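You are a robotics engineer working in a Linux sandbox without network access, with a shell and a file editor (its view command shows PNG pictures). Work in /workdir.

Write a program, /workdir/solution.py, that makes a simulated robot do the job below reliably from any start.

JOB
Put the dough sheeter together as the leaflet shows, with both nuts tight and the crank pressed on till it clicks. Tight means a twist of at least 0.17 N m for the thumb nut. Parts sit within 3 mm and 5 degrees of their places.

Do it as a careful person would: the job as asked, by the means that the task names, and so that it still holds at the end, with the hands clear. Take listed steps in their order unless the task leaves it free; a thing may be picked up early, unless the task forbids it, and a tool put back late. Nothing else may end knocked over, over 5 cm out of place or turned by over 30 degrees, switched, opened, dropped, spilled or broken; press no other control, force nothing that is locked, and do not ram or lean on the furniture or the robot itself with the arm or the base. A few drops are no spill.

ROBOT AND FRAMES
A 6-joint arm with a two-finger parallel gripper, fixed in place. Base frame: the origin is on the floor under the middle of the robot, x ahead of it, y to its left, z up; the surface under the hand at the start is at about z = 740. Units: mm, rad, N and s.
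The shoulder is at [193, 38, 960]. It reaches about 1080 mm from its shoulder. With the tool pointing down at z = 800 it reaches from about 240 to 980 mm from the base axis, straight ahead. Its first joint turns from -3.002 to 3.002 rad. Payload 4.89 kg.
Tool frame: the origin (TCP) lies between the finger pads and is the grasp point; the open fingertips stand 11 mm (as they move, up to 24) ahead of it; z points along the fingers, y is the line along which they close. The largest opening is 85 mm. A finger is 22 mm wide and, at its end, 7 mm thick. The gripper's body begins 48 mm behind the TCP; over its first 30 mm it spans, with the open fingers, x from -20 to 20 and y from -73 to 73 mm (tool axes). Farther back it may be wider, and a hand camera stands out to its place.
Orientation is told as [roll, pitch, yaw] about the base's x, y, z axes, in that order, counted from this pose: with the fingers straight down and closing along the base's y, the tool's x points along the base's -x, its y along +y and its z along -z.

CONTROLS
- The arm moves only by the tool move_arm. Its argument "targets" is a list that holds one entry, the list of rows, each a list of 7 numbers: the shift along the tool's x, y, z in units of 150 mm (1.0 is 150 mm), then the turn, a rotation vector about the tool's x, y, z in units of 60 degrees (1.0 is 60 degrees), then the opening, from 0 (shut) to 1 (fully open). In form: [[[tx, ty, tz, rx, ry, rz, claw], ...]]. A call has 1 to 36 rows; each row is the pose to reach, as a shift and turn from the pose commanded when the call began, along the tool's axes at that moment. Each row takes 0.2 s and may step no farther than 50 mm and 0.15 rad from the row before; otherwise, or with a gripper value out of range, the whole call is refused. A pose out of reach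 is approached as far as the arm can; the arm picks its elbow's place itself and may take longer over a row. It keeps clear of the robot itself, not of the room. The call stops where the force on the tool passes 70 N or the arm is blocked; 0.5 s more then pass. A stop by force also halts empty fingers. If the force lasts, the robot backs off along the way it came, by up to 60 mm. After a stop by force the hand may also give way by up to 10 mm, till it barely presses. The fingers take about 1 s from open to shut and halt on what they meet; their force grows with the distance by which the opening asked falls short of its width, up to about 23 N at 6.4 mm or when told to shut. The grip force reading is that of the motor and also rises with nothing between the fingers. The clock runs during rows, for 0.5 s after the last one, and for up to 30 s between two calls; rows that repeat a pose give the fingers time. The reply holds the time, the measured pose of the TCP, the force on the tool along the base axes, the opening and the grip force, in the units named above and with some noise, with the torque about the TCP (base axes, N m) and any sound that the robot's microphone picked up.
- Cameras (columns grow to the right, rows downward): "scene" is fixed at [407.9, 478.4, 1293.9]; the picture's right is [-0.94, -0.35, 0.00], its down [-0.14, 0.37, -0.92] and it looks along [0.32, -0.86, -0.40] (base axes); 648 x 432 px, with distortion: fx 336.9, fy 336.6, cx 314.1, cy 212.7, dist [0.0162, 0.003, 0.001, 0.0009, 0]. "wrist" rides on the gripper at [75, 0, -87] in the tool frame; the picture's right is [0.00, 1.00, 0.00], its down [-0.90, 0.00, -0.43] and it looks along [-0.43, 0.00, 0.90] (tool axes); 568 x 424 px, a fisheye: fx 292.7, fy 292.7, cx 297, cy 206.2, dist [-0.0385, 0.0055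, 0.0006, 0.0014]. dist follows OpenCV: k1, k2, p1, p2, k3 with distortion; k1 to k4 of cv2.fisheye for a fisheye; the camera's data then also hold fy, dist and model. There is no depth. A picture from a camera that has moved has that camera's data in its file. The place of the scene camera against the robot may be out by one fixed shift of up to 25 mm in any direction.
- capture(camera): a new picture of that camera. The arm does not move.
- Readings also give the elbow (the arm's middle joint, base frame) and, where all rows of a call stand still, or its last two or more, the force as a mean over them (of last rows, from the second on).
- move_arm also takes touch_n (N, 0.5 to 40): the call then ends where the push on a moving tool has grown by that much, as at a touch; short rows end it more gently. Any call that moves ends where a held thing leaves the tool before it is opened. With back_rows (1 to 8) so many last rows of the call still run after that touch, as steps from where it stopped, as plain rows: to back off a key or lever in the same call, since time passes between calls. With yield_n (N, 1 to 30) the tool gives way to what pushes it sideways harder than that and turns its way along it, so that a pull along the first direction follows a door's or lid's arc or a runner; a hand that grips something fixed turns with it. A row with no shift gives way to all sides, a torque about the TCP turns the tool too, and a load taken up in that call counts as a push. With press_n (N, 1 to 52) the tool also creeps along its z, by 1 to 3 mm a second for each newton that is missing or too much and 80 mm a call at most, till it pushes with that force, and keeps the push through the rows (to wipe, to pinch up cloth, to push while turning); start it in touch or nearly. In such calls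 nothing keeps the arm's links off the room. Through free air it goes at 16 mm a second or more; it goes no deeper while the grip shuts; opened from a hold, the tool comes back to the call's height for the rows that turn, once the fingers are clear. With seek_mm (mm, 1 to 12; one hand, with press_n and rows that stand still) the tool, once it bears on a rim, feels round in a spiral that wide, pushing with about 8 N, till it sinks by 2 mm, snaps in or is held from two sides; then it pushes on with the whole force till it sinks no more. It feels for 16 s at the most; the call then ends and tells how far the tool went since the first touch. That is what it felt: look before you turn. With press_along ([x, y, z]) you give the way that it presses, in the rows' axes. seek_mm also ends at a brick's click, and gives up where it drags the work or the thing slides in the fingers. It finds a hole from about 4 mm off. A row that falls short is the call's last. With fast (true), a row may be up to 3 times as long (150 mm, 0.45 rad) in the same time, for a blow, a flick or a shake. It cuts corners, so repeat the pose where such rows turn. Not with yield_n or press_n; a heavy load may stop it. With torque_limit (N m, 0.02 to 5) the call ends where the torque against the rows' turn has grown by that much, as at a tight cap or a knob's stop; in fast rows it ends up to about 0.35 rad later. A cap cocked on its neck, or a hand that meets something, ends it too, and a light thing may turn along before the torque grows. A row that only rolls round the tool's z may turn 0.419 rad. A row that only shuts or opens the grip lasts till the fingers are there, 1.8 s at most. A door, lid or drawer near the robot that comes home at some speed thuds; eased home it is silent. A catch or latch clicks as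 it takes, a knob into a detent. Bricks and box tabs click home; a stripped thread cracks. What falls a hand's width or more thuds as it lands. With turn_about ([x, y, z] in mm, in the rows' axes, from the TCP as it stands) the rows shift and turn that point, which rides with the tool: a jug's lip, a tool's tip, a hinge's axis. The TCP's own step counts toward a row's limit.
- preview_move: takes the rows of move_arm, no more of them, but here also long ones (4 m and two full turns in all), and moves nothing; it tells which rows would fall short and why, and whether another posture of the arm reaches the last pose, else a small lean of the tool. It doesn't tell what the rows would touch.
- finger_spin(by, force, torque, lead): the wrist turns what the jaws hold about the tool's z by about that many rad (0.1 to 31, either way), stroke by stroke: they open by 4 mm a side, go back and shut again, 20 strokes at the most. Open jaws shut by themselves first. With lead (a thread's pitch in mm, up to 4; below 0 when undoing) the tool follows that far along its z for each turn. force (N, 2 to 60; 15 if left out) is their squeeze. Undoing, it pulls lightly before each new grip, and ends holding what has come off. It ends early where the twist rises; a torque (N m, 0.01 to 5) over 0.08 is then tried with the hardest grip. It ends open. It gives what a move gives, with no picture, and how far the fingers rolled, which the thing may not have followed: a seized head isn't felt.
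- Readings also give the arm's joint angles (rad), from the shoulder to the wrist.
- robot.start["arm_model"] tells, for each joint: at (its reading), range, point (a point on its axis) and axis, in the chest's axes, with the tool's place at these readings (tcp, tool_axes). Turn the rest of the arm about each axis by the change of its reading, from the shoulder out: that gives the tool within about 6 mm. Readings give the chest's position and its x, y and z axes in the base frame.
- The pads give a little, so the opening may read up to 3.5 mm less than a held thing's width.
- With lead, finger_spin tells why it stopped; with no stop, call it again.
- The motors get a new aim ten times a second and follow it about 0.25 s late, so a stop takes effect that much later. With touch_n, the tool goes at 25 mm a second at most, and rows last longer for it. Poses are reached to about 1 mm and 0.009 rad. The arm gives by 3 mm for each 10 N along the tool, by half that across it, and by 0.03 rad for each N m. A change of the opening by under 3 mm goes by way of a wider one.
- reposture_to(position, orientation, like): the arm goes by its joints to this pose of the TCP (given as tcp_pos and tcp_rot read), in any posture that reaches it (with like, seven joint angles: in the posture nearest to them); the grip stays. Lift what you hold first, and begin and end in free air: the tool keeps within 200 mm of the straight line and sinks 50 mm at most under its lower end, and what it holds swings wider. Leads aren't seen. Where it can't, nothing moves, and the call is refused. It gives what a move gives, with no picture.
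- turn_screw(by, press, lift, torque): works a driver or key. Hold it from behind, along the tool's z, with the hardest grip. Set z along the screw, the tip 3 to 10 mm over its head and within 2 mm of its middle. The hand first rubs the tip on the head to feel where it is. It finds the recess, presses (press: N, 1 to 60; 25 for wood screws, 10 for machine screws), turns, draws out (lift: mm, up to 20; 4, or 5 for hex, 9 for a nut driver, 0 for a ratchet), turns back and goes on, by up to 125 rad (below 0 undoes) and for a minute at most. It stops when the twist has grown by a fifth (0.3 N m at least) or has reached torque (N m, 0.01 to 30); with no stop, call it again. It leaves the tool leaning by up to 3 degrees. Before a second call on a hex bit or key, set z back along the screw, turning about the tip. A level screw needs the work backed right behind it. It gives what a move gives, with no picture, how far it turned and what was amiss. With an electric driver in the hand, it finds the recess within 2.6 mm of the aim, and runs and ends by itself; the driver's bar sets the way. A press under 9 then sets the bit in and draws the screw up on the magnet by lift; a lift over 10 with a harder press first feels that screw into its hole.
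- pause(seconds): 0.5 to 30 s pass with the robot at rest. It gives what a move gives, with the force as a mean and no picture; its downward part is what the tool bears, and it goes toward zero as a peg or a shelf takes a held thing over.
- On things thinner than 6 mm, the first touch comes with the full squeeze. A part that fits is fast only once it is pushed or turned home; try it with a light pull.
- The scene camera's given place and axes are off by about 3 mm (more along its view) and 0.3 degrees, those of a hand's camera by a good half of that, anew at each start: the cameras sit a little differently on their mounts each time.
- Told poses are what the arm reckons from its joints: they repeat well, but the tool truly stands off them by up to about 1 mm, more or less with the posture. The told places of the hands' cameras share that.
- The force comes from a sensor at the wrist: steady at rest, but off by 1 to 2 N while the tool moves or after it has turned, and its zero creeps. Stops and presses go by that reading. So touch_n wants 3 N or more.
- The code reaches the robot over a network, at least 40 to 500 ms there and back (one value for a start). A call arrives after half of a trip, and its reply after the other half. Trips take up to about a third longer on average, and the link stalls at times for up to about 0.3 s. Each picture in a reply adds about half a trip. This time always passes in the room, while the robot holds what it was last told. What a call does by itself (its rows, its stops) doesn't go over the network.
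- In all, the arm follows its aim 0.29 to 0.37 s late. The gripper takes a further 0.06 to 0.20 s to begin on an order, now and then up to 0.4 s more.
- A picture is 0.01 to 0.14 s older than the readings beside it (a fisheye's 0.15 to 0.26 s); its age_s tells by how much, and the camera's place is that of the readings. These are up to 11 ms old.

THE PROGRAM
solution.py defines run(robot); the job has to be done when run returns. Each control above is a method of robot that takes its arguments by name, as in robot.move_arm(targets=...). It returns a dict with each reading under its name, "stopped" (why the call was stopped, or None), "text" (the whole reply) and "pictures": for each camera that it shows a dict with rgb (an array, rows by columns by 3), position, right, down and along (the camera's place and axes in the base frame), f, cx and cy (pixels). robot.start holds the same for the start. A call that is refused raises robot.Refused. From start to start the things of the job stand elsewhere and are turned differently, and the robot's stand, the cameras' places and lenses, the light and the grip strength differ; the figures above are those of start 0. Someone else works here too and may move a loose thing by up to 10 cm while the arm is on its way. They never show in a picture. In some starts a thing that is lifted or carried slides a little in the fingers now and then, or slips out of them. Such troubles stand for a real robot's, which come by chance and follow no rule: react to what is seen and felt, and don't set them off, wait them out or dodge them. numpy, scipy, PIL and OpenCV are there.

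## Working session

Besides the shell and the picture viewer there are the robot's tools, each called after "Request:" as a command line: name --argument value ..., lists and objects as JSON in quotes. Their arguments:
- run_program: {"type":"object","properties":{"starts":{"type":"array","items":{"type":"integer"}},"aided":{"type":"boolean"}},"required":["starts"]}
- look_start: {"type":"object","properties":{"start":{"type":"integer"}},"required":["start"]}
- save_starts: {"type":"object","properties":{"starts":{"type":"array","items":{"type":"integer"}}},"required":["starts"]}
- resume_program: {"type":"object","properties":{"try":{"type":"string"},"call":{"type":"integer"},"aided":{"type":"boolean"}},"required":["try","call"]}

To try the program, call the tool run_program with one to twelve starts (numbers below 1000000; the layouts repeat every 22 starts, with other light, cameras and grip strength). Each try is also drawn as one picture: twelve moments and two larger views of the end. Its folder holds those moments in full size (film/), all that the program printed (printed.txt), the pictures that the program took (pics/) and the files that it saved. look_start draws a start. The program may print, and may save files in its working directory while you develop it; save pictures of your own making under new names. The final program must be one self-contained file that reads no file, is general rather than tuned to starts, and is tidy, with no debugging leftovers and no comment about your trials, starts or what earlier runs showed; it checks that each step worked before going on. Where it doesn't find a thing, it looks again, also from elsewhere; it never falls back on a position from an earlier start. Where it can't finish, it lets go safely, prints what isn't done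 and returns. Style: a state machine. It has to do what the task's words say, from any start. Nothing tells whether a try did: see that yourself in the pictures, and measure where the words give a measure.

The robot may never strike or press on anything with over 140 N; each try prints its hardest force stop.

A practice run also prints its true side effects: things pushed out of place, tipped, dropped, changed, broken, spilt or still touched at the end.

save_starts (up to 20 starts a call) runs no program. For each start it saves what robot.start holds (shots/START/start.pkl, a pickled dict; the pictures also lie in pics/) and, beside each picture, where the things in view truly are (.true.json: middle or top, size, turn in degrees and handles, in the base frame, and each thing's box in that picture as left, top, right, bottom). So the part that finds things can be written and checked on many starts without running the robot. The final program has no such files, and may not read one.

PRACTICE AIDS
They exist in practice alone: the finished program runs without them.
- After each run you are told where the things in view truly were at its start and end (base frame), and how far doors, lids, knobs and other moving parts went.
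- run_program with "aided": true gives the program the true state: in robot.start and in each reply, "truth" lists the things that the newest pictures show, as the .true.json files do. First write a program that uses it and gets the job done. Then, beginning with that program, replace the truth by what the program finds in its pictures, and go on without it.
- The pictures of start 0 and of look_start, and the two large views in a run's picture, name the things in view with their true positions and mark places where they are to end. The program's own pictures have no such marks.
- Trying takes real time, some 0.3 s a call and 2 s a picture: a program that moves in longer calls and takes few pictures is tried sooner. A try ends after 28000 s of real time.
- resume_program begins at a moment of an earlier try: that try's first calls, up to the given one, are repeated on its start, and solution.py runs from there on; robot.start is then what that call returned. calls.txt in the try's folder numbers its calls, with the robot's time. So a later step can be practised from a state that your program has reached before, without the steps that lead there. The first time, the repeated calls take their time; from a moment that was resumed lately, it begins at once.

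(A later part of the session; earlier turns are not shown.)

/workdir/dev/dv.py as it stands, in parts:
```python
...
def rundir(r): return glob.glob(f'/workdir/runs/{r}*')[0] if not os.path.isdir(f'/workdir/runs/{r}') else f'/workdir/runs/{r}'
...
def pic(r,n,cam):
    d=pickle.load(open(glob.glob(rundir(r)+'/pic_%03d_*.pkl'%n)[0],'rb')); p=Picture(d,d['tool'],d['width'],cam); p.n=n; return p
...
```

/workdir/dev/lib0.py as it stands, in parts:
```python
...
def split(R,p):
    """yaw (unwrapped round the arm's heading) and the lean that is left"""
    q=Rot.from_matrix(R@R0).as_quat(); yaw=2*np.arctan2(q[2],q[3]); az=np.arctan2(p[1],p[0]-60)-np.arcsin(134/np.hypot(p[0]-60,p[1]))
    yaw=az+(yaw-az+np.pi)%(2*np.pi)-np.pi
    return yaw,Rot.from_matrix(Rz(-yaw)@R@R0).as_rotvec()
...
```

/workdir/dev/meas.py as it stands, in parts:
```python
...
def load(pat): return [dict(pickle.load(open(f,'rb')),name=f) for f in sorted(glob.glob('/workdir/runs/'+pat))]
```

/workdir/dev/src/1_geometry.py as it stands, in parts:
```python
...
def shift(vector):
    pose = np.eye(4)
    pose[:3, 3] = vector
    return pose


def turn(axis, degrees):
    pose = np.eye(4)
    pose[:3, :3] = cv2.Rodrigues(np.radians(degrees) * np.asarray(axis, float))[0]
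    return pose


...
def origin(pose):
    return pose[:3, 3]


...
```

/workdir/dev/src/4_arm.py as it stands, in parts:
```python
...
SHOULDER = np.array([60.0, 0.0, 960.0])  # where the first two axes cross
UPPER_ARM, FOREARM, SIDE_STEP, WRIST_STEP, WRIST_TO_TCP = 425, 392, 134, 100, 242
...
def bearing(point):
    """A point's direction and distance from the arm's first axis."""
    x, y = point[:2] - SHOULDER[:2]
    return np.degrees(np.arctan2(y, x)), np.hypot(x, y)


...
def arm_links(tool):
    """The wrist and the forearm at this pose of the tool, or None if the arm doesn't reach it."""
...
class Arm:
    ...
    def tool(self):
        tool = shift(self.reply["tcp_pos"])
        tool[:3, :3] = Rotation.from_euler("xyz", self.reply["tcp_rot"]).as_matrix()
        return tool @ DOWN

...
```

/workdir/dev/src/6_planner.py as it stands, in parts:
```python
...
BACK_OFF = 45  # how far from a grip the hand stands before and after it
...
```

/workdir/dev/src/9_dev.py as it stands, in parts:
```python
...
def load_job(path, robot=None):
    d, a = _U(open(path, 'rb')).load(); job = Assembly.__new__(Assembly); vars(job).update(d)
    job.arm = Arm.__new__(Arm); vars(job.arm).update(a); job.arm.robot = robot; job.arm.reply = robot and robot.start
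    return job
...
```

Request:
run_program --starts '[33,34,35,36,37,38,39,40,41,42,43]'

```text
start 33: the program ran to its end; ended at 1148 s after 323 calls; force stops 0; side effects: none; picture: runs/018_start33/film.png
truly, at the start (base frame, mm): feed table middle [785.0, -511.0, 789.0], turned 36.0 degrees; take-off table middle [702.0, -401.0, 772.0], turned 68.0 degrees; flour pan middle [246.0, -812.0, 751.0], turned -119.0 degrees; bed block middle [796.0, -271.0, 751.0], turned -85.0 degrees; bed block middle [241.0, -714.0, 751.0], turned -34.0 degrees; gap block middle [677.0, -578.0, 761.0], turned -105.0 degrees; gap block middle [115.0, -905.0, 761.0], turned 12.0 degrees; top block middle [452.0, -823.0, 750.0], turned 73.0 degrees; top block middle [156.0, -631.0, 750.0], turned 27.0 degrees; plain roller middle [555.0, -319.0, 774.0], turned -40.0 degrees; drive roller middle [487.0, -282.0, 774.0], turned -29.0 degrees; finger guard middle [318.0, -849.0, 776.0], turned -135.0 degrees; cap bar middle [219.0, -657.0, 746.0], turned -48.0 degrees; cap bar middle [336.0, -449.0, 746.0], turned -19.0 degrees; thumb nut middle [114.0, -659.0, 748.0], turned -19.0 degrees; thumb nut middle [182.0, -568.0, 748.0], turned -2.0 degrees
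truly, at the end (base frame, mm): feed table middle [464.0, -627.0, 803.0], turned -135.0 degrees; take-off table middle [385.0, -547.0, 786.0], turned 45.0 degrees; flour pan middle [424.0, -588.0, 765.0], turned -135.0 degrees; bed block middle [355.0, -657.0, 811.0], turned -135.0 degrees; bed block middle [495.0, -517.0, 811.0], turned 45.0 degrees; gap block middle [494.0, -517.0, 843.0], turned -135.0 degrees; gap block middle [354.0, -657.0, 843.0], turned 45.0 degrees; top block middle [355.0, -657.0, 875.0], turned 45.0 degrees; top block middle [494.0, -517.0, 875.0], turned 45.0 degrees; plain roller middle [424.0, -587.0, 865.0], turned 135.0 degrees; drive roller middle [412.0, -600.0, 822.0], turned -45.0 degrees; finger guard middle [444.0, -607.0, 882.0], turned -135.0 degrees; cap bar middle [354.0, -657.0, 894.0], turned 45.0 degrees; cap bar middle [495.0, -517.0, 894.0], turned 45.0 degrees; thumb nut middle [334.0, -636.0, 908.0], turned -18.0 degrees; thumb nut middle [474.0, -496.0, 908.0], turned -1.0 degrees
plain roller: it has been moved
plain roller: it has been moved
crank: move_arm was refused: row 1 steps farther than a row can; nothing moved
crank: move_arm was refused: row 1 steps farther than a row can; nothing moved
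crank: move_arm was refused: row 1 steps farther than a row can; nothing moved
crank: move_arm was refused: row 1 steps farther than a row can; nothing moved
crank: move_arm was refused: row 1 steps farther than a row can; nothing moved
crank: move_arm was refused: row 1 steps farther than a row can; nothing moved
Not done: the crank isn't in its place.

start 34: the program ran to its end; ended at 1090 s after 320 calls; force stops 0; side effects: none; picture: runs/018_start34/film.png
truly, at the start (base frame, mm): feed table middle [706.0, -423.0, 789.0], turned -105.0 degrees; take-off table middle [609.0, -333.0, 772.0], turned -131.0 degrees; flour pan middle [324.0, -664.0, 751.0], turned -124.0 degrees; bed block middle [805.0, -525.0, 751.0], turned 58.0 degrees; bed block middle [247.0, -517.0, 751.0], turned 65.0 degrees; gap block middle [796.0, -181.0, 761.0], turned 84.0 degrees; gap block middle [229.0, -618.0, 761.0], turned 132.0 degrees; top block middle [533.0, -607.0, 750.0], turned -14.0 degrees; top block middle [160.0, -717.0, 750.0], turned 11.0 degrees; plain roller middle [646.0, -176.0, 774.0], turned -48.0 degrees; drive roller middle [585.0, -130.0, 774.0], turned -38.0 degrees; finger guard middle [369.0, -759.0, 776.0], turned -150.0 degrees; cap bar middle [282.0, -434.0, 746.0], turned -167.0 degrees; cap bar middle [197.0, -539.0, 746.0], turned -141.0 degrees; thumb nut middle [432.0, -249.0, 748.0], turned 136.0 degrees; thumb nut middle [126.0, -546.0, 748.0], turned -7.0 degrees
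truly, at the end (base frame, mm): feed table middle [500.0, -521.0, 803.0], turned -135.0 degrees; take-off table middle [420.0, -441.0, 786.0], turned 45.0 degrees; flour pan middle [460.0, -481.0, 765.0], turned -135.0 degrees; bed block middle [389.0, -551.0, 811.0], turned 45.0 degrees; gap block middle [390.0, -551.0, 843.0], turned 45.0 degrees; gap block middle [530.0, -411.0, 843.0], turned -135.0 degrees; top block middle [389.0, -551.0, 875.0], turned -135.0 degrees; top block middle [529.0, -410.0, 875.0], turned 45.0 degrees; plain roller middle [459.0, -481.0, 865.0], turned -45.0 degrees; drive roller middle [448.0, -492.0, 822.0], turned -45.0 degrees; finger guard middle [479.0, -501.0, 882.0], turned -135.0 degrees; cap bar middle [530.0, -411.0, 894.0], turned -135.0 degrees; cap bar middle [390.0, -551.0, 894.0], turned -135.0 degrees; thumb nut middle [509.0, -390.0, 908.0], turned 98.0 degrees; thumb nut middle [369.0, -530.0, 908.0], turned -20.0 degrees; crank middle [118.0, -633.0, 775.0], turned -30.0 degrees
crank: move_arm was refused: row 1 steps farther than a row can; nothing moved
crank: move_arm was refused: row 1 steps farther than a row can; nothing moved
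crank: move_arm was refused: row 1 steps farther than a row can; nothing moved
crank: move_arm was refused: row 1 steps farther than a row can; nothing moved
crank: move_arm was refused: row 1 steps farther than a row can; nothing moved
crank: move_arm was refused: row 1 steps farther than a row can; nothing moved
crank: move_arm was refused: row 1 steps farther than a row can; nothing moved
Not done: the crank isn't in its place.

start 35: the program ran to its end; ended at 1220 s after 356 calls; force stops 0; side effects: none; picture: runs/018_start35/film.png
truly, at the start (base frame, mm): feed table middle [916.0, -400.0, 789.0], turned 140.0 degrees; take-off table middle [722.0, -371.0, 772.0], turned -139.0 degrees; flour pan middle [723.0, -600.0, 751.0], turned -140.0 degrees; bed block middle [925.0, -264.0, 751.0], turned -131.0 degrees; bed block middle [619.0, -706.0, 751.0], turned 170.0 degrees; gap block middle [853.0, -455.0, 761.0], turned -7.0 degrees; gap block middle [308.0, -761.0, 761.0], turned -107.0 degrees; top block middle [477.0, -344.0, 750.0], turned 58.0 degrees; top block middle [390.0, -483.0, 750.0], turned -59.0 degrees; plain roller middle [725.0, -241.0, 774.0], turned -38.0 degrees; drive roller middle [657.0, -206.0, 774.0], turned -28.0 degrees; finger guard middle [436.0, -796.0, 776.0], turned -118.0 degrees; cap bar middle [382.0, -627.0, 746.0], turned 157.0 degrees; cap bar middle [213.0, -781.0, 746.0], turned 51.0 degrees; thumb nut middle [612.0, -359.0, 748.0], turned 126.0 degrees; thumb nut middle [459.0, -435.0, 748.0], turned 135.0 degrees
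truly, at the end (base frame, mm): feed table middle [605.0, -556.0, 803.0], turned 45.0 degrees; take-off table middle [526.0, -476.0, 786.0], turned 45.0 degrees; flour pan middle [566.0, -516.0, 765.0], turned 45.0 degrees; bed block middle [496.0, -586.0, 811.0], turned -135.0 degrees; bed block middle [636.0, -446.0, 811.0], turned -135.0 degrees; gap block middle [496.0, -587.0, 843.0], turned 45.0 degrees; gap block middle [636.0, -446.0, 843.0], turned -135.0 degrees; top block middle [635.0, -446.0, 875.0], turned 45.0 degrees; top block middle [496.0, -587.0, 875.0], turned -135.0 degrees; plain roller middle [567.0, -516.0, 865.0], turned 135.0 degrees; drive roller middle [555.0, -527.0, 822.0], turned -45.0 degrees; finger guard middle [586.0, -537.0, 882.0], turned -135.0 degrees; cap bar middle [636.0, -447.0, 894.0], turned -135.0 degrees; cap bar middle [496.0, -586.0, 894.0], turned 45.0 degrees; thumb nut middle [475.0, -566.0, 908.0], turned 161.0 degrees; thumb nut middle [615.0, -426.0, 908.0], turned 128.0 degrees
feed table: it has been moved
right bed block: stopped in row 15: the held thing left the tool; the commanded pose is now the measured one
left thumb nut: stopped in row 8: the held thing left the tool; the commanded pose is now the measured one
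crank: stopped in row 9: the held thing left the tool; the commanded pose is now the measured one
The dough sheeter is put together.

start 36: the program ran to its end; ended at 1098 s after 325 calls; force stops 0; side effects: none; picture: runs/018_start36/film.png
truly, at the start (base frame, mm): feed table middle [831.0, -338.0, 789.0], turned 119.0 degrees; take-off table middle [894.0, -253.0, 772.0], turned -45.0 degrees; flour pan middle [344.0, -635.0, 751.0], turned -126.0 degrees; bed block middle [817.0, -126.0, 751.0], turned 151.0 degrees; bed block middle [386.0, -496.0, 751.0], turned -81.0 degrees; gap block middle [752.0, -488.0, 761.0], turned -129.0 degrees; gap block middle [634.0, -613.0, 761.0], turned 167.0 degrees; top block middle [113.0, -647.0, 750.0], turned -142.0 degrees; top block middle [240.0, -740.0, 750.0], turned -23.0 degrees; plain roller middle [689.0, -124.0, 774.0], turned -45.0 degrees; drive roller middle [626.0, -80.0, 774.0], turned -35.0 degrees; finger guard middle [433.0, -720.0, 776.0], turned -146.0 degrees; cap bar middle [218.0, -430.0, 746.0], turned 135.0 degrees; cap bar middle [298.0, -456.0, 746.0], turned -35.0 degrees; thumb nut middle [513.0, -219.0, 748.0], turned -174.0 degrees; thumb nut middle [393.0, -322.0, 748.0], turned 33.0 degrees
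truly, at the end (base frame, mm): feed table middle [570.0, -450.0, 803.0], turned -135.0 degrees; take-off table middle [491.0, -371.0, 786.0], turned 45.0 degrees; bed block middle [460.0, -480.0, 811.0], turned 45.0 degrees; gap block middle [460.0, -480.0, 843.0], turned -135.0 degrees; top block middle [601.0, -340.0, 875.0], turned -135.0 degrees; top block middle [461.0, -480.0, 875.0], turned 46.0 degrees; plain roller middle [531.0, -409.0, 865.0], turned -45.0 degrees; drive roller middle [519.0, -421.0, 822.0], turned 135.0 degrees; finger guard middle [550.0, -430.0, 882.0], turned 45.0 degrees; cap bar middle [600.0, -340.0, 894.0], turned -135.0 degrees; cap bar middle [460.0, -480.0, 894.0], turned 45.0 degrees; thumb nut middle [440.0, -460.0, 908.0], turned 142.0 degrees; thumb nut middle [580.0, -320.0, 908.0], turned 11.0 degrees; crank middle [415.0, -526.0, 795.0], turned 134.0 degrees; sheeter frame middle [530.0, -410.0, 825.0], turned -135.0 degrees; guard rest middle [433.0, -722.0, 751.0], turned -146.0 degrees
take-off table: it has been moved
right cap bar: it isn't where it was
The dough sheeter is put together.

start 37: the program ran to its end; ended at 1261 s after 359 calls; force stops 0; side effects: none; picture: runs/018_start37/film.png
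truly, at the start (base frame, mm): feed table middle [654.0, -488.0, 789.0], turned -131.0 degrees; take-off table middle [632.0, -396.0, 772.0], turned -135.0 degrees; flour pan middle [273.0, -801.0, 751.0], turned -129.0 degrees; bed block middle [712.0, -534.0, 751.0], turned -32.0 degrees; bed block middle [129.0, -642.0, 751.0], turned 24.0 degrees; gap block middle [765.0, -310.0, 761.0], turned -49.0 degrees; gap block middle [95.0, -924.0, 761.0], turned 177.0 degrees; top block middle [249.0, -973.0, 750.0], turned -178.0 degrees; top block middle [395.0, -885.0, 750.0], turned -91.0 degrees; plain roller middle [562.0, -339.0, 774.0], turned -52.0 degrees; drive roller middle [504.0, -289.0, 774.0], turned -42.0 degrees; finger guard middle [316.0, -849.0, 776.0], turned -135.0 degrees; cap bar middle [223.0, -691.0, 746.0], turned 152.0 degrees; cap bar middle [149.0, -784.0, 746.0], turned -71.0 degrees; thumb nut middle [545.0, -710.0, 748.0], turned 152.0 degrees; thumb nut middle [455.0, -768.0, 748.0], turned 109.0 degrees
truly, at the end (base frame, mm): feed table middle [465.0, -626.0, 803.0], turned 45.0 degrees; take-off table middle [385.0, -547.0, 786.0], turned 45.0 degrees; flour pan middle [425.0, -587.0, 765.0], turned 45.0 degrees; bed block middle [354.0, -657.0, 811.0], turned -135.0 degrees; gap block middle [354.0, -657.0, 843.0], turned -135.0 degrees; top block middle [354.0, -657.0, 875.0], turned -135.0 degrees; top block middle [494.0, -517.0, 875.0], turned -135.0 degrees; plain roller middle [424.0, -587.0, 865.0], turned 135.0 degrees; drive roller middle [413.0, -598.0, 822.0], turned -45.0 degrees; finger guard middle [444.0, -607.0, 882.0], turned -135.0 degrees; cap bar middle [494.0, -517.0, 894.0], turned -135.0 degrees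; cap bar middle [354.0, -656.0, 894.0], turned 45.0 degrees; thumb nut middle [474.0, -496.0, 908.0], turned 133.0 degrees; thumb nut middle [334.0, -636.0, 908.0], turned 72.0 degrees; crank middle [309.0, -703.0, 795.0], turned 128.0 degrees; guard rest middle [317.0, -850.0, 751.0], turned -135.0 degrees
right gap block: it didn't go down to its seat
right gap block: it didn't go down to its seat
The dough sheeter is put together.

start 38: the program ran to its end; ended at 1552 s after 431 calls; force stops 0; side effects: sheeter crank on the floor; picture: runs/018_start38/film.png
truly, at the start (base frame, mm): feed table middle [838.0, -366.0, 789.0], turned 36.0 degrees; take-off table middle [729.0, -335.0, 772.0], turned -131.0 degrees; flour pan middle [471.0, -829.0, 751.0], turned 55.0 degrees; bed block middle [928.0, -275.0, 751.0], turned 157.0 degrees; bed block middle [309.0, -526.0, 751.0], turned -6.0 degrees; gap block middle [969.0, -390.0, 761.0], turned 21.0 degrees; gap block middle [353.0, -684.0, 761.0], turned -176.0 degrees; top block middle [473.0, -331.0, 750.0], turned 135.0 degrees; top block middle [272.0, -630.0, 750.0], turned -67.0 degrees; plain roller middle [691.0, -214.0, 774.0], turned -35.0 degrees; drive roller middle [621.0, -182.0, 774.0], turned -25.0 degrees; finger guard middle [424.0, -742.0, 776.0], turned -135.0 degrees; cap bar middle [372.0, -407.0, 746.0], turned 79.0 degrees; cap bar middle [402.0, -618.0, 746.0], turned 104.0 degrees; thumb nut middle [664.0, -588.0, 748.0], turned -174.0 degrees; thumb nut middle [192.0, -620.0, 748.0], turned 104.0 degrees
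truly, at the end (base frame, mm): feed table middle [570.0, -520.0, 803.0], turned -135.0 degrees; take-off table middle [491.0, -441.0, 786.0], turned 45.0 degrees; flour pan middle [530.0, -481.0, 765.0], turned -135.0 degrees; top block middle [600.0, -411.0, 875.0], turned 45.0 degrees; plain roller middle [530.0, -481.0, 865.0], turned -45.0 degrees; drive roller middle [519.0, -493.0, 822.0], turned 135.0 degrees; finger guard middle [551.0, -501.0, 882.0], turned -135.0 degrees; cap bar middle [601.0, -411.0, 894.0], turned 45.0 degrees; cap bar middle [460.0, -551.0, 894.0], turned 45.0 degrees; thumb nut middle [440.0, -530.0, 908.0], turned 145.0 degrees; thumb nut middle [580.0, -390.0, 908.0], turned 138.0 degrees; sheeter frame middle [530.0, -481.0, 825.0], turned -135.0 degrees; sheeter leaflet middle [790.0, -658.0, 873.0], turned -136.0 degrees; guard rest middle [425.0, -744.0, 751.0], turned -135.0 degrees
right gap block: stopped in row 1: the held thing left the tool; the commanded pose is now the measured one
left top block: stopped in row 10: the held thing left the tool; the commanded pose is now the measured one
left top block: stopped in row 12: the held thing left the tool; the commanded pose is now the measured one
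crank: stopped in row 9: the held thing left the tool; the commanded pose is now the measured one
crank: it isn't where it was
crank: move_arm was refused: row 1 steps farther than a row can; nothing moved
crank: it can't be made out
crank: it isn't where it was
crank: there is no way to grip it
Not done: the crank isn't in its place.

start 39: the program ran to its end; ended at 671 s after 201 calls; force stops 0; side effects: none; picture: runs/018_start39/film.png
truly, at the start (base frame, mm): feed table middle [821.0, -517.0, 789.0], turned -41.0 degrees; take-off table middle [589.0, -456.0, 772.0], turned 32.0 degrees; flour pan middle [457.0, -826.0, 751.0], turned 44.0 degrees; bed block middle [579.0, -647.0, 751.0], turned 112.0 degrees; bed block middle [341.0, -806.0, 751.0], turned -11.0 degrees; gap block middle [631.0, -540.0, 761.0], turned -155.0 degrees; gap block middle [213.0, -569.0, 761.0], turned 180.0 degrees; top block middle [70.0, -883.0, 750.0], turned 41.0 degrees; top block middle [252.0, -827.0, 750.0], turned -22.0 degrees; plain roller middle [561.0, -349.0, 774.0], turned -44.0 degrees; drive roller middle [497.0, -307.0, 774.0], turned -34.0 degrees; finger guard middle [273.0, -934.0, 776.0], turned -122.0 degrees; cap bar middle [203.0, -762.0, 746.0], turned -95.0 degrees; cap bar middle [176.0, -635.0, 746.0], turned -160.0 degrees; thumb nut middle [290.0, -404.0, 748.0], turned 165.0 degrees; thumb nut middle [83.0, -800.0, 748.0], turned -150.0 degrees
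truly, at the end (base frame, mm): feed table middle [429.0, -661.0, 803.0], turned -135.0 degrees; take-off table middle [349.0, -583.0, 786.0], turned -135.0 degrees; flour pan middle [389.0, -623.0, 765.0], turned -135.0 degrees; bed block middle [459.0, -553.0, 811.0], turned 45.0 degrees; bed block middle [341.0, -806.0, 751.0], turned -11.0 degrees; gap block middle [631.0, -540.0, 761.0], turned -155.0 degrees; gap block middle [213.0, -569.0, 761.0], turned 180.0 degrees; top block middle [70.0, -883.0, 750.0], turned 41.0 degrees; top block middle [252.0, -827.0, 750.0], turned -22.0 degrees; plain roller middle [561.0, -349.0, 774.0], turned -44.0 degrees; drive roller middle [497.0, -307.0, 774.0], turned -34.0 degrees; finger guard middle [273.0, -934.0, 776.0], turned -122.0 degrees; cap bar middle [203.0, -762.0, 746.0], turned -95.0 degrees; cap bar middle [176.0, -635.0, 746.0], turned -160.0 degrees; thumb nut middle [290.0, -404.0, 748.0], turned 165.0 degrees; thumb nut middle [83.0, -800.0, 748.0], turned -150.0 degrees
take-off table: it has slid in the fingers
take-off table: it didn't go down to its seat
left bed block: it has slid in the fingers
left bed block: it isn't in its place
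left bed block: it isn't where it was
left bed block: it can't be made out
left bed block: it can't be made out
left bed block: it can't be made out
left bed block: it can't be made out
Not done: the left bed block isn't in its place; the right bed block isn't in its place; the drive roller isn't in its place; the left gap block isn't in its place; the right gap block isn't in its place; the plain roller isn't in its place; the finger guard isn't in its place; the left top block isn't in its place; the right top block isn't in its place; the left cap bar isn't in its place; the right cap bar isn't in its place; the left thumb nut isn't in its place; the right thumb nut isn't in its place; the crank isn't in its place.

start 40: the program ran to its end; ended at 1176 s after 327 calls; force stops 0; side effects: none; picture: runs/018_start40/film.png
truly, at the start (base frame, mm): feed table middle [631.0, -680.0, 789.0], turned 34.0 degrees; take-off table middle [748.0, -463.0, 772.0], turned -126.0 degrees; flour pan middle [300.0, -724.0, 751.0], turned -47.0 degrees; bed block middle [871.0, -494.0, 751.0], turned 5.0 degrees; bed block middle [468.0, -832.0, 751.0], turned -28.0 degrees; gap block middle [861.0, -298.0, 761.0], turned 70.0 degrees; gap block middle [385.0, -484.0, 761.0], turned 66.0 degrees; top block middle [224.0, -896.0, 750.0], turned 45.0 degrees; top block middle [433.0, -931.0, 750.0], turned -161.0 degrees; plain roller middle [679.0, -308.0, 774.0], turned -41.0 degrees; drive roller middle [613.0, -269.0, 774.0], turned -31.0 degrees; finger guard middle [356.0, -858.0, 776.0], turned -132.0 degrees; cap bar middle [314.0, -642.0, 746.0], turned -117.0 degrees; cap bar middle [142.0, -687.0, 746.0], turned 123.0 degrees; thumb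 nut middle [281.0, -540.0, 748.0], turned -55.0 degrees; thumb nut middle [196.0, -710.0, 748.0], turned 2.0 degrees
truly, at the end (base frame, mm): feed table middle [534.0, -627.0, 803.0], turned -135.0 degrees; take-off table middle [456.0, -547.0, 786.0], turned 45.0 degrees; flour pan middle [495.0, -587.0, 765.0], turned -135.0 degrees; bed block middle [425.0, -657.0, 811.0], turned 45.0 degrees; bed block middle [566.0, -517.0, 811.0], turned 45.0 degrees; gap block middle [425.0, -658.0, 843.0], turned 45.0 degrees; gap block middle [565.0, -517.0, 843.0], turned 45.0 degrees; top block middle [565.0, -517.0, 875.0], turned 45.0 degrees; top block middle [425.0, -657.0, 875.0], turned -135.0 degrees; plain roller middle [495.0, -587.0, 865.0], turned 135.0 degrees; drive roller middle [484.0, -598.0, 822.0], turned 135.0 degrees; finger guard middle [515.0, -607.0, 882.0], turned -135.0 degrees; cap bar middle [565.0, -517.0, 894.0], turned -135.0 degrees; cap bar middle [425.0, -656.0, 894.0], turned -135.0 degrees; thumb nut middle [544.0, -496.0, 908.0], turned -65.0 degrees; thumb nut middle [404.0, -636.0, 908.0], turned -7.0 degrees
The dough sheeter is put together.

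start 41: the program ran to its end; ended at 316 s after 115 calls; force stops 0; side effects: none; picture: runs/018_start41/film.png
truly, at the start (base frame, mm): feed table middle [817.0, -389.0, 789.0], turned -141.0 degrees; take-off table middle [771.0, -301.0, 772.0], turned 45.0 degrees; flour pan middle [424.0, -678.0, 751.0], turned -144.0 degrees; bed block middle [972.0, -424.0, 751.0], turned 88.0 degrees; bed block middle [399.0, -613.0, 751.0], turned -43.0 degrees; gap block middle [752.0, -562.0, 761.0], turned 107.0 degrees; gap block middle [496.0, -883.0, 761.0], turned 73.0 degrees; top block middle [232.0, -610.0, 750.0], turned -52.0 degrees; top block middle [341.0, -776.0, 750.0], turned 114.0 degrees; plain roller middle [729.0, -220.0, 774.0], turned -48.0 degrees; drive roller middle [667.0, -174.0, 774.0], turned -38.0 degrees; finger guard middle [486.0, -759.0, 776.0], turned -133.0 degrees; cap bar middle [359.0, -545.0, 746.0], turned -124.0 degrees; cap bar middle [554.0, -788.0, 746.0], turned 126.0 degrees; thumb nut middle [417.0, -421.0, 748.0], turned 107.0 degrees; thumb nut middle [321.0, -608.0, 748.0], turned -90.0 degrees
truly, at the end (base frame, mm): feed table middle [605.0, -556.0, 803.0], turned 45.0 degrees; take-off table middle [525.0, -477.0, 786.0], turned -135.0 degrees; flour pan middle [566.0, -517.0, 765.0], turned -135.0 degrees; bed block middle [972.0, -424.0, 751.0], turned 88.0 degrees; bed block middle [636.0, -446.0, 811.0], turned -135.0 degrees; gap block middle [752.0, -562.0, 761.0], turned 107.0 degrees; top block middle [232.0, -610.0, 750.0], turned -52.0 degrees; top block middle [341.0, -776.0, 750.0], turned 114.0 degrees; plain roller middle [729.0, -220.0, 774.0], turned -48.0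 degrees; drive roller middle [667.0, -174.0, 774.0], turned -38.0 degrees; finger guard middle [486.0, -759.0, 776.0], turned -133.0 degrees; cap bar middle [359.0, -545.0, 746.0], turned -124.0 degrees; cap bar middle [554.0, -788.0, 746.0], turned 126.0 degrees; thumb nut middle [417.0, -421.0, 748.0], turned 107.0 degrees; thumb nut middle [321.0, -608.0, 748.0], turned -90.0 degrees; crank middle [267.0, -676.0, 775.0], turned -135.0 degrees
right bed block: there is no way to grip it
right bed block: there is no way to grip it
right bed block: there is no way to grip it
right bed block: there is no way to grip it
right bed block: there is no way to grip it
right bed block: there is no way to grip it
right bed block: there is no way to grip it
Not done: the right bed block isn't in its place; the drive roller isn't in its place; the left gap block isn't in its place; the right gap block isn't in its place; the plain roller isn't in its place; the finger guard isn't in its place; the left top block isn't in its place; the right top block isn't in its place; the left cap bar isn't in its place; the right cap bar isn't in its place; the left thumb nut isn't in its place; the right thumb nut isn't in its place; the crank isn't in its place.

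start 42: the program ran to its end; ended at 1199 s after 347 calls; force stops 0; side effects: none; picture: runs/018_start42/film.png
truly, at the start (base frame, mm): feed table middle [782.0, -566.0, 789.0], turned -151.0 degrees; take-off table middle [663.0, -461.0, 772.0], turned -119.0 degrees; flour pan middle [340.0, -825.0, 751.0], turned -156.0 degrees; bed block middle [832.0, -308.0, 751.0], turned 111.0 degrees; bed block middle [553.0, -728.0, 751.0], turned -138.0 degrees; gap block middle [650.0, -645.0, 761.0], turned -122.0 degrees; gap block middle [139.0, -698.0, 761.0], turned -94.0 degrees; top block middle [182.0, -894.0, 750.0], turned -30.0 degrees; top block middle [288.0, -563.0, 750.0], turned 166.0 degrees; plain roller middle [644.0, -342.0, 774.0], turned -44.0 degrees; drive roller middle [580.0, -300.0, 774.0], turned -34.0 degrees; finger guard middle [444.0, -841.0, 776.0], turned -136.0 degrees; cap bar middle [274.0, -692.0, 746.0], turned 10.0 degrees; cap bar middle [120.0, -775.0, 746.0], turned -125.0 degrees; thumb nut middle [435.0, -450.0, 748.0], turned -173.0 degrees; thumb nut middle [391.0, -478.0, 748.0], turned 21.0 degrees
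truly, at the end (base frame, mm): feed table middle [499.0, -663.0, 803.0], turned 45.0 degrees; take-off table middle [420.0, -583.0, 786.0], turned -135.0 degrees; flour pan middle [460.0, -623.0, 765.0], turned -135.0 degrees; gap block middle [389.0, -692.0, 843.0], turned -135.0 degrees; top block middle [389.0, -692.0, 875.0], turned 45.0 degrees; top block middle [530.0, -552.0, 875.0], turned -135.0 degrees; plain roller middle [459.0, -623.0, 865.0], turned 135.0 degrees; drive roller middle [449.0, -633.0, 822.0], turned -45.0 degrees; finger guard middle [479.0, -643.0, 882.0], turned -135.0 degrees; cap bar middle [530.0, -553.0, 894.0], turned 45.0 degrees; cap bar middle [389.0, -692.0, 894.0], turned -135.0 degrees; thumb nut middle [369.0, -672.0, 908.0], turned 142.0 degrees; thumb nut middle [509.0, -532.0, 908.0], turned -4.0 degrees; crank middle [344.0, -738.0, 795.0], turned -45.0 degrees; sheeter frame middle [460.0, -622.0, 825.0], turned -135.0 degrees; guard rest middle [445.0, -842.0, 751.0], turned -136.0 degrees
right bed block: it has been moved
plain roller: it isn't where it was
plain roller: it wasn't found
The dough sheeter is put together.

start 43: the program ran to its end; ended at 1177 s after 331 calls; force stops 0; side effects: none; picture: runs/018_start43/film.png
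truly, at the start (base frame, mm): feed table middle [558.0, -469.0, 789.0], turned -133.0 degrees; take-off table middle [767.0, -406.0, 772.0], turned 75.0 degrees; flour pan middle [185.0, -809.0, 751.0], turned -128.0 degrees; bed block middle [605.0, -335.0, 751.0], turned 41.0 degrees; bed block middle [283.0, -997.0, 751.0], turned -101.0 degrees; gap block middle [640.0, -524.0, 761.0], turned -48.0 degrees; gap block middle [109.0, -977.0, 761.0], turned -147.0 degrees; top block middle [51.0, -814.0, 750.0], turned -134.0 degrees; top block middle [362.0, -841.0, 750.0], turned 64.0 degrees; plain roller middle [509.0, -311.0, 774.0], turned -42.0 degrees; drive roller middle [443.0, -272.0, 774.0], turned -32.0 degrees; finger guard middle [239.0, -865.0, 776.0], turned -135.0 degrees; cap bar middle [414.0, -769.0, 746.0], turned 16.0 degrees; cap bar middle [114.0, -750.0, 746.0], turned 1.0 degrees; thumb nut middle [540.0, -600.0, 748.0], turned -66.0 degrees; thumb nut middle [233.0, -419.0, 748.0], turned -164.0 degrees
truly, at the end (base frame, mm): feed table middle [393.0, -627.0, 803.0], turned -135.0 degrees; take-off table middle [314.0, -547.0, 786.0], turned 45.0 degrees; flour pan middle [353.0, -587.0, 765.0], turned -135.0 degrees; bed block middle [423.0, -518.0, 811.0], turned 45.0 degrees; bed block middle [284.0, -657.0, 811.0], turned 45.0 degrees; gap block middle [423.0, -517.0, 843.0], turned -135.0 degrees; gap block middle [283.0, -657.0, 843.0], turned -135.0 degrees; top block middle [423.0, -517.0, 875.0], turned -134.0 degrees; top block middle [283.0, -657.0, 875.0], turned 45.0 degrees; plain roller middle [353.0, -588.0, 865.0], turned 135.0 degrees; drive roller middle [341.0, -600.0, 822.0], turned 135.0 degrees; finger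 guard middle [373.0, -607.0, 882.0], turned -135.0 degrees; cap bar middle [283.0, -657.0, 894.0], turned 45.0 degrees; cap bar middle [423.0, -517.0, 894.0], turned 45.0 degrees; thumb nut middle [263.0, -636.0, 908.0], turned -94.0 degrees; thumb nut middle [403.0, -496.0, 908.0], turned 178.0 degrees
right bed block: it has been moved
plain roller: it has been moved
crank: move_arm was refused: row 1 steps farther than a row can; nothing moved
crank: move_arm was refused: row 1 steps farther than a row can; nothing moved
crank: move_arm was refused: row 1 steps farther than a row can; nothing moved
crank: move_arm was refused: row 1 steps farther than a row can; nothing moved
crank: move_arm was refused: row 1 steps farther than a row can; nothing moved
crank: move_arm was refused: row 1 steps farther than a row can; nothing moved
crank: move_arm was refused: row 1 steps farther than a row can; nothing moved
Not done: the crank isn't in its place.
```

```bash
cd /workdir; grep -h "^END" runs/018*/log.txt | cut -c48- | tr '\n' ';'; echo; for s in 33 34 43; do echo == $s; grep -B4 -A5 -m1 "TROUBLE move_arm" runs/018_start$s/log.txt | cut -c1-200; done
```

```text
) calls 317 cpu 77 wall 1657 left 1;) calls 313 cpu 79 wall 1638 left 1;) calls 356 cpu 98 wall 1764 left 0;) calls 325 cpu 80 wall 1766 left 0;) calls 359 cpu 84 wall 1926 left 0;) calls 430 cpu 233 wall 2158 left 1;) calls 201 cpu 298 wall 1064 left 14;) calls 327 cpu 86 wall 1766 left 0;) calls 115 cpu 50 wall 495 left 13;) calls 347 cpu 103 wall 1780 left 0;) calls 324 cpu 85 wall 1682 left 1;
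== 33
REACH [crank] call 294 cpu 73
    #295 t1096 move_a20  p[ 360.9 -146.6  239.8] F[-0.6  2.3  0.1] M[-0.3  -0.08 -0.08] w42.5 g0  out of reach, approached as far as the arm can: row 10 (row 10: the arm would meet the robot's body; s
      fit reach  (-0.39 -0.26  0.00 | 0.00  0.00 -0.11)
      likeness reach crank 0.75
TROUBLE move_arm was refused: row 1 steps farther than a row can; nothing moved
RECOVER [crank] call 296 cpu 73
CHOOSE [crank] call 296 cpu 73
LOCATE [crank] call 296 cpu 73
    #297 t1102 move_a13  p[371.2 -69.7 241.4] F[ 1.1 -3.1 -0.8] M[ 0.45  0.15 -0.01] w85.2 g0  
      fit find_again  ( 0.18  0.41  0.00 | 0.00  0.00 -0.15)
== 34
REACH [crank] call 286 cpu 74
    #287 t1032 move_a20  p[ 363.9 -190.3  234.7] F[-0.8 -0.8 -1.7] M[ 0.22 -0.05 -0.03] w42.4 g0  out of reach, approached as far as the arm can: row 14 (row 14: the arm would meet the robot's body; s
      fit reach  ( 0.07 -0.23  0.00 | 0.00  0.00 -0.27)
      likeness reach crank 0.74
TROUBLE move_arm was refused: row 1 steps farther than a row can; nothing moved
RECOVER [crank] call 288 cpu 74
CHOOSE [crank] call 288 cpu 74
LOCATE [crank] call 288 cpu 74
    #289 t1036 move_a15  p[ 366.6 -116.2  239.2] F[1.1 0.9 1.1] M[-0.15  0.13 -0.03] w85.2 g0  
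      fit find_again  ( 0.33  0.23  0.00 | 0.00  0.00  0.08)
== 43
REACH [crank] call 297 cpu 81
    #298 t1116 move_a27  p[ 242.  -165.4  241.6] F[-1.1 -0.  -1. ] M[ 0.06 -0.11 -0.09] w42.4 g0  out of reach, approached as far as the arm can: row 11 (row 11: the arm would meet the robot's body; s
      fit reach  ( 0.21 -0.84  0.00 | 0.00  0.00 -2.26)
      likeness reach crank 0.65
TROUBLE move_arm was refused: row 1 steps farther than a row can; nothing moved
RECOVER [crank] call 299 cpu 81
CHOOSE [crank] call 299 cpu 81
LOCATE [crank] call 299 cpu 81
    #300 t1121 move_a13  p[ 219.3 -138.3  241.2] F[0.5 0.1 1.1] M[-0.01  0.03  0.03] w84.8 g0  
      fit find_again  ( 0.00  0.18  0.00 | 0.00  0.00  0.51)
```

```bash
cd /workdir; grep -h -o "out of reach.*" runs/01[678]*/log.txt | sed 's/row [0-9]*//g' | cut -c1-420 | sed 's/[0-9.]\+/N/g' | sort | uniq -c | sort -rn | head; grep -c "out of reach" runs/01[678]*/log.txt | grep -v ":0"; grep -m1 "out of reach" runs/018_start33/log.txt; cd dev; export OMP_NUM_THREADS=1; python - <<'E'
from dv import *
d=pickle.load(open('/workdir/shots/0/start.pkl','rb')); print(d['arm_model']); print([k for k in d])
for r,n in (('018_start33',294),('018_start34',286),('018_start43',297)):
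    j=load_job(rundir(r)+f'/state_{n}_reach.pkl'); goal=j.plan.pick.tool@shift(-BACK_OFF*Z)
    print(r,'put z',j.plan.put.tool[:3,2])
    for T in [j.arm.aim,pic(r,n+2,j.arm.camera).tool,goal]:
        w=origin(T)-242*T[:3,2]; L=arm_links(T); print('  tcp',origin(T),'z',T[:3,2],'x',T[:3,0],'wrist',np.array(bearing(w)),w[2].round(),L and L.centres[2])
E
```

```text
     40 out of reach, approached as far as the arm can:  (: the arm would meet the robot's body; short by N mm and N rad)
runs/016_start25/log.txt:4
runs/017_start29/log.txt:2
runs/018_start33/log.txt:7
runs/018_start34/log.txt:9
runs/018_start38/log.txt:9
runs/018_start39/log.txt:2
runs/018_start43/log.txt:7
    #295 t1096 move_a20  p[ 360.9 -146.6  239.8] F[-0.6  2.3  0.1] M[-0.3  -0.08 -0.08] w42.5 g0  out of reach, approached as far as the arm can: row 10 (row 10: the arm would meet the robot's body; short by 4.0 mm and 0.052 rad)
{'at': [-1.29242, 0.0103, 0.0, 1.72683, 1.73713, 1.5708, -1.29259], 'range': [[-2.96706, 2.96706], [-1.65806, 1.95477], [0.0, 0.0], [0.03491, 2.86234], [-1.15192, 4.76475], [-2.96706, 2.96706], [-3.05433, 3.05433]], 'point': [[60.0, 0.0, 0.0], [192.7, 37.9, 0.0], [192.7, 37.9, 0.0], [67.9, -2.3, 425.0], [174.2, -374.0, 360.1], [296.3, -339.1, 360.1], [323.8, -435.2, 260.1]], 'axis': [[0.0, 0.0, 1.0], [0.9615, 0.2748, 0.0], [0.0, 0.0, 0.0], [0.9615, 0.2748, 0.0], [-0.9615, -0.2748, 0.0], [-0.2748, 0.9615, -0.0001], [0.0, -0.0001, -1.0]], 'slides': [False, False, False, False, False, False, False], 'tcp': [323.8, -435.2, 118.1], 'tool_axes': [[-1.0, -0.0001, 0.0], [-0.0001, 1.0, -0.0001], [0.0, -0.0001, -1.0]]}
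['stopped', 'text', 't', 'tcp_pos', 'tcp_rot', 'wrist_force', 'moment', 'gripper_width', 'grasp_force', 'joint angles', 'elbow', 'chest position', 'chest axes', 'pictures', 'arm_model']
018_start33 put z [ 0.5   0.5  -0.71]
  tcp [ 111.98 -801.46  980.84] z [ 0. -0. -1.] x [-0.06  1.   -0.  ] wrist [-86.29 803.14] 1223.0 [  18.8  -691.31 1222.84]
  tcp [  65.7 -740.5  980.1] z [ 0.38 -0.48 -0.79] x [-0.49  0.62 -0.62] wrist [-97.96 630.17] 1171.0 [ -92.75 -501.14 1133.37]
  tcp [  58.2  -728.62  799.17] z [ 0.5  -0.5  -0.71] x [-0.5   0.5  -0.71] wrist [-101.47  620.67] 970.0 [-120.26 -479.92  936.89]
018_start34 put z [ 0.61  0.61 -0.5 ]
  tcp [ 117.26 -657.6   979.08] z [ 0. -0. -1.] x [-0.09  1.   -0.  ] wrist [-85.02 660.09] 1221.0 [  25.71 -546.09 1221.08]
  tcp [  66.9 -603.6  974.5] z [ 0.44 -0.24 -0.87] x [-0.76  0.42 -0.5 ] wrist [-100.25  553.22] 1184.0 [ -92.23 -410.59 1179.07]
  tcp [  66.61 -603.95  809.33] z [ 0.44 -0.25 -0.87] x [-0.75  0.42 -0.5 ] wrist [-100.29  553.52] 1019.0 [ -92.54 -410.8  1013.82]
018_start43 put z [ 0.5   0.5  -0.71]
  tcp [  99.86 -645.47  982.16] z [ 0.  0. -1.] x [-0.06  1.    0.  ] wrist [-86.47 646.85] 1224.0 [  11.56 -531.46 1224.23]
  tcp [  64.7 -641.8  982.3] z [ 0.29 -0.24 -0.93] x [-0.72  0.58 -0.38] wrist [-96.45 588.06] 1206.0 [ -70.71 -456.09 1193.07]
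  tcp [  28.39 -636.    799.69] z [ 0.69  0.14 -0.71] x [-0.69 -0.14 -0.71] wrist [-106.54  699.59] 971.0 [-192.23 -547.59 1024.29]
```

```bash
cd /workdir; grep -h "out of reach" runs/016_start25/log.txt runs/017_start29/log.txt runs/018_start3[489]/log.txt | sed 's/F\[.*: row/ row/; s/the arm would meet the robot.s body//' | cut -c1-150; cd dev; export OMP_NUM_THREADS=1; cat > t15.py <<'E'
from dv import *
import re
def q(tool):
    wrist = origin(tool) - WRIST_TO_TCP * tool[:3, 2]; direction, distance = bearing(wrist); d=direction - np.degrees(np.arcsin(SIDE_STEP / distance))
    L=arm_links(tool)
    if not L: return d,np.nan
    el=L.centres[3]+192*L.axes[3][:,0]-SHOULDER; return d,np.degrees(np.arctan2(el[2],el@turn(Z,d)[:3,0]))
ok=[];bad=[]
for f in glob.glob('/workdir/runs/01[678]*/log.txt'):
    r=f.split('/')[-2]; short={int(m[1]) for m in re.finditer(r'#(\d+) .*out of reach',open(f).read())}
    for g in glob.glob(rundir(r)+'/pic_*.pkl'):
        n=int(os.path.basename(g).split('_')[1]); (bad if n-1 in short else ok).append(q(pickle.load(open(g,'rb'))['tool']))
print('bad',sorted(set((round(a),round(b)) for a,b in bad if b==b))); o=sorted(set((round(a),round(b)) for a,b in ok if b==b)); print('ok',o[:25],o[-3:])
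E
python t15.py
```

```text
    #278 t858 move_a12  p[ 296.9 -210.7  329.6]  row 8 (row 8: ; short by 24.0 mm and 0.035 rad)
    #280 t860 move_a12  p[ 297.7 -210.1  330.7]  row 2 (row 2: ; short by 10.0 mm and 0.017 rad)
    #284 t864 move_a12  p[ 297.  -210.4  329.6]  row 2 (row 2: ; short by 10.0 mm and 0.0 rad)
    #324 t935 move_a12  p[ 568.6 -241.3  330.3]  row 3 (row 3: ; short by 17.0 mm and 0.017 rad)
    #17 t28 move_a12  p[  -6.9 -576.7 1070.6]  row 9 (row 9: ; short by 14.0 mm and 0.017 rad)
    #19 t30 move_a12  p[  -6.4 -576.7 1070.6]  row 2 (row 2: ; short by 11.0 mm and 0.017 rad)
    #17 t32 move_a12  p[  -5.7 -575.4 1069.9]  row 8 (row 8: ; short by 21.0 mm and 0.035 rad)
    #19 t34 move_a12  p[  -6.7 -578.1 1069.9]  row 2 (row 2: ; short by 9.0 mm and 0.0 rad)
    #287 t1032 move_a20  p[ 363.9 -190.3  234.7]  row 14 (row 14: ; short by 24.0 mm and 0.0 rad)
    #291 t1042 move_a19  p[ 364.2 -189.8  234.6]  row 13 (row 13: ; short by 24.0 mm and 0.0 rad)
    #295 t1051 move_a19  p[ 363.8 -189.8  233.3]  row 13 (row 13: ; short by 22.0 mm and 0.0 rad)
    #299 t1060 move_a19  p[ 363.4 -190.4  231.3]  row 13 (row 13: ; short by 20.0 mm and 0.0 rad)
    #303 t1069 move_a19  p[ 364.3 -190.5  234.3]  row 13 (row 13: ; short by 24.0 mm and 0.0 rad)
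    #307 t1078 move_a19  p[ 363.4 -190.1  235. ]  row 13 (row 13: ; short by 24.0 mm and 0.0 rad)
    #311 t1088 move_a20  p[ 364.3 -190.5  234.2]  row 14 (row 14: ; short by 24.0 mm and 0.0 rad)
    #26 t59 move_a6  p[  -6.  -576.7 1069.2]  row 4 (row 4: ; short by 13.0 mm and 0.017 rad)
    #28 t61 move_a12  p[  -6.1 -576.9 1070.4]  row 2 (row 2: ; short by 11.0 mm and 0.017 rad)
    #363 t1343 move_a14  p[ 328.6 -392.   329.6]  row 7 (row 7: ; short by 19.0 mm and 0.017 rad)
    #365 t1346 move_a24  p[ 328.6 -391.7  329.6]  row 2 (row 2: ; short by 4.0 mm and 0.035 rad)
    #367 t1348 move_a20  p[ 328.6 -391.7  329.6]  row 2 (row 2: ; short by 12.0 mm and 0.017 rad)
    #369 t1355 move_a24  p[ 328.9 -392.3  329.6]  row 2 (row 2: ; short by 12.0 mm and 0.017 rad)
    #371 t1358 move_a17  p[ 328.9 -392.3  329.6]  row 2 (row 2: ; short by 12.0 mm and 0.017 rad)
    #399 t1420 move_a6  p[ 446.8 -310.7  329.1]  row 3 (row 3: ; short by 24.0 mm and 0.035 rad)
    #401 t1422 move_a12  p[ 449.6 -309.6  330.5]  row 2 (row 2: ; short by 9.0 mm and 0.0 rad)
    #129 t350 move_a12  p[ 247.9 -309.5  331.9]  row 8 (row 8: ; short by 10.0 mm and 0.017 rad)
    #131 t351 move_a12  p[ 247.7 -309.3  331.9]  row 2 (row 2: ; short by 11.0 mm and 0.017 rad)
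bad [(-120, 45), (-114, 77), (-112, 97), (-110, 63), (-110, 64), (-110, 73), (-110, 74), (-109, 72)]
ok [(-120, 42), (-112, 97), (-109, 72), (-109, 73), (-108, 72), (-107, 72), (-107, 73), (-106, 41), (-106, 42), (-105, 42), (-104, 23), (-104, 41), (-104, 42), (-104, 73), (-103, 23), (-103, 31), (-103, 50), (-103, 68), (-102, 42), (-102, 46), (-102, 51), (-102, 66), (-102, 72), (-101, 25), (-101, 48)] [(28, 41), (28, 73), (31, 41)]
```

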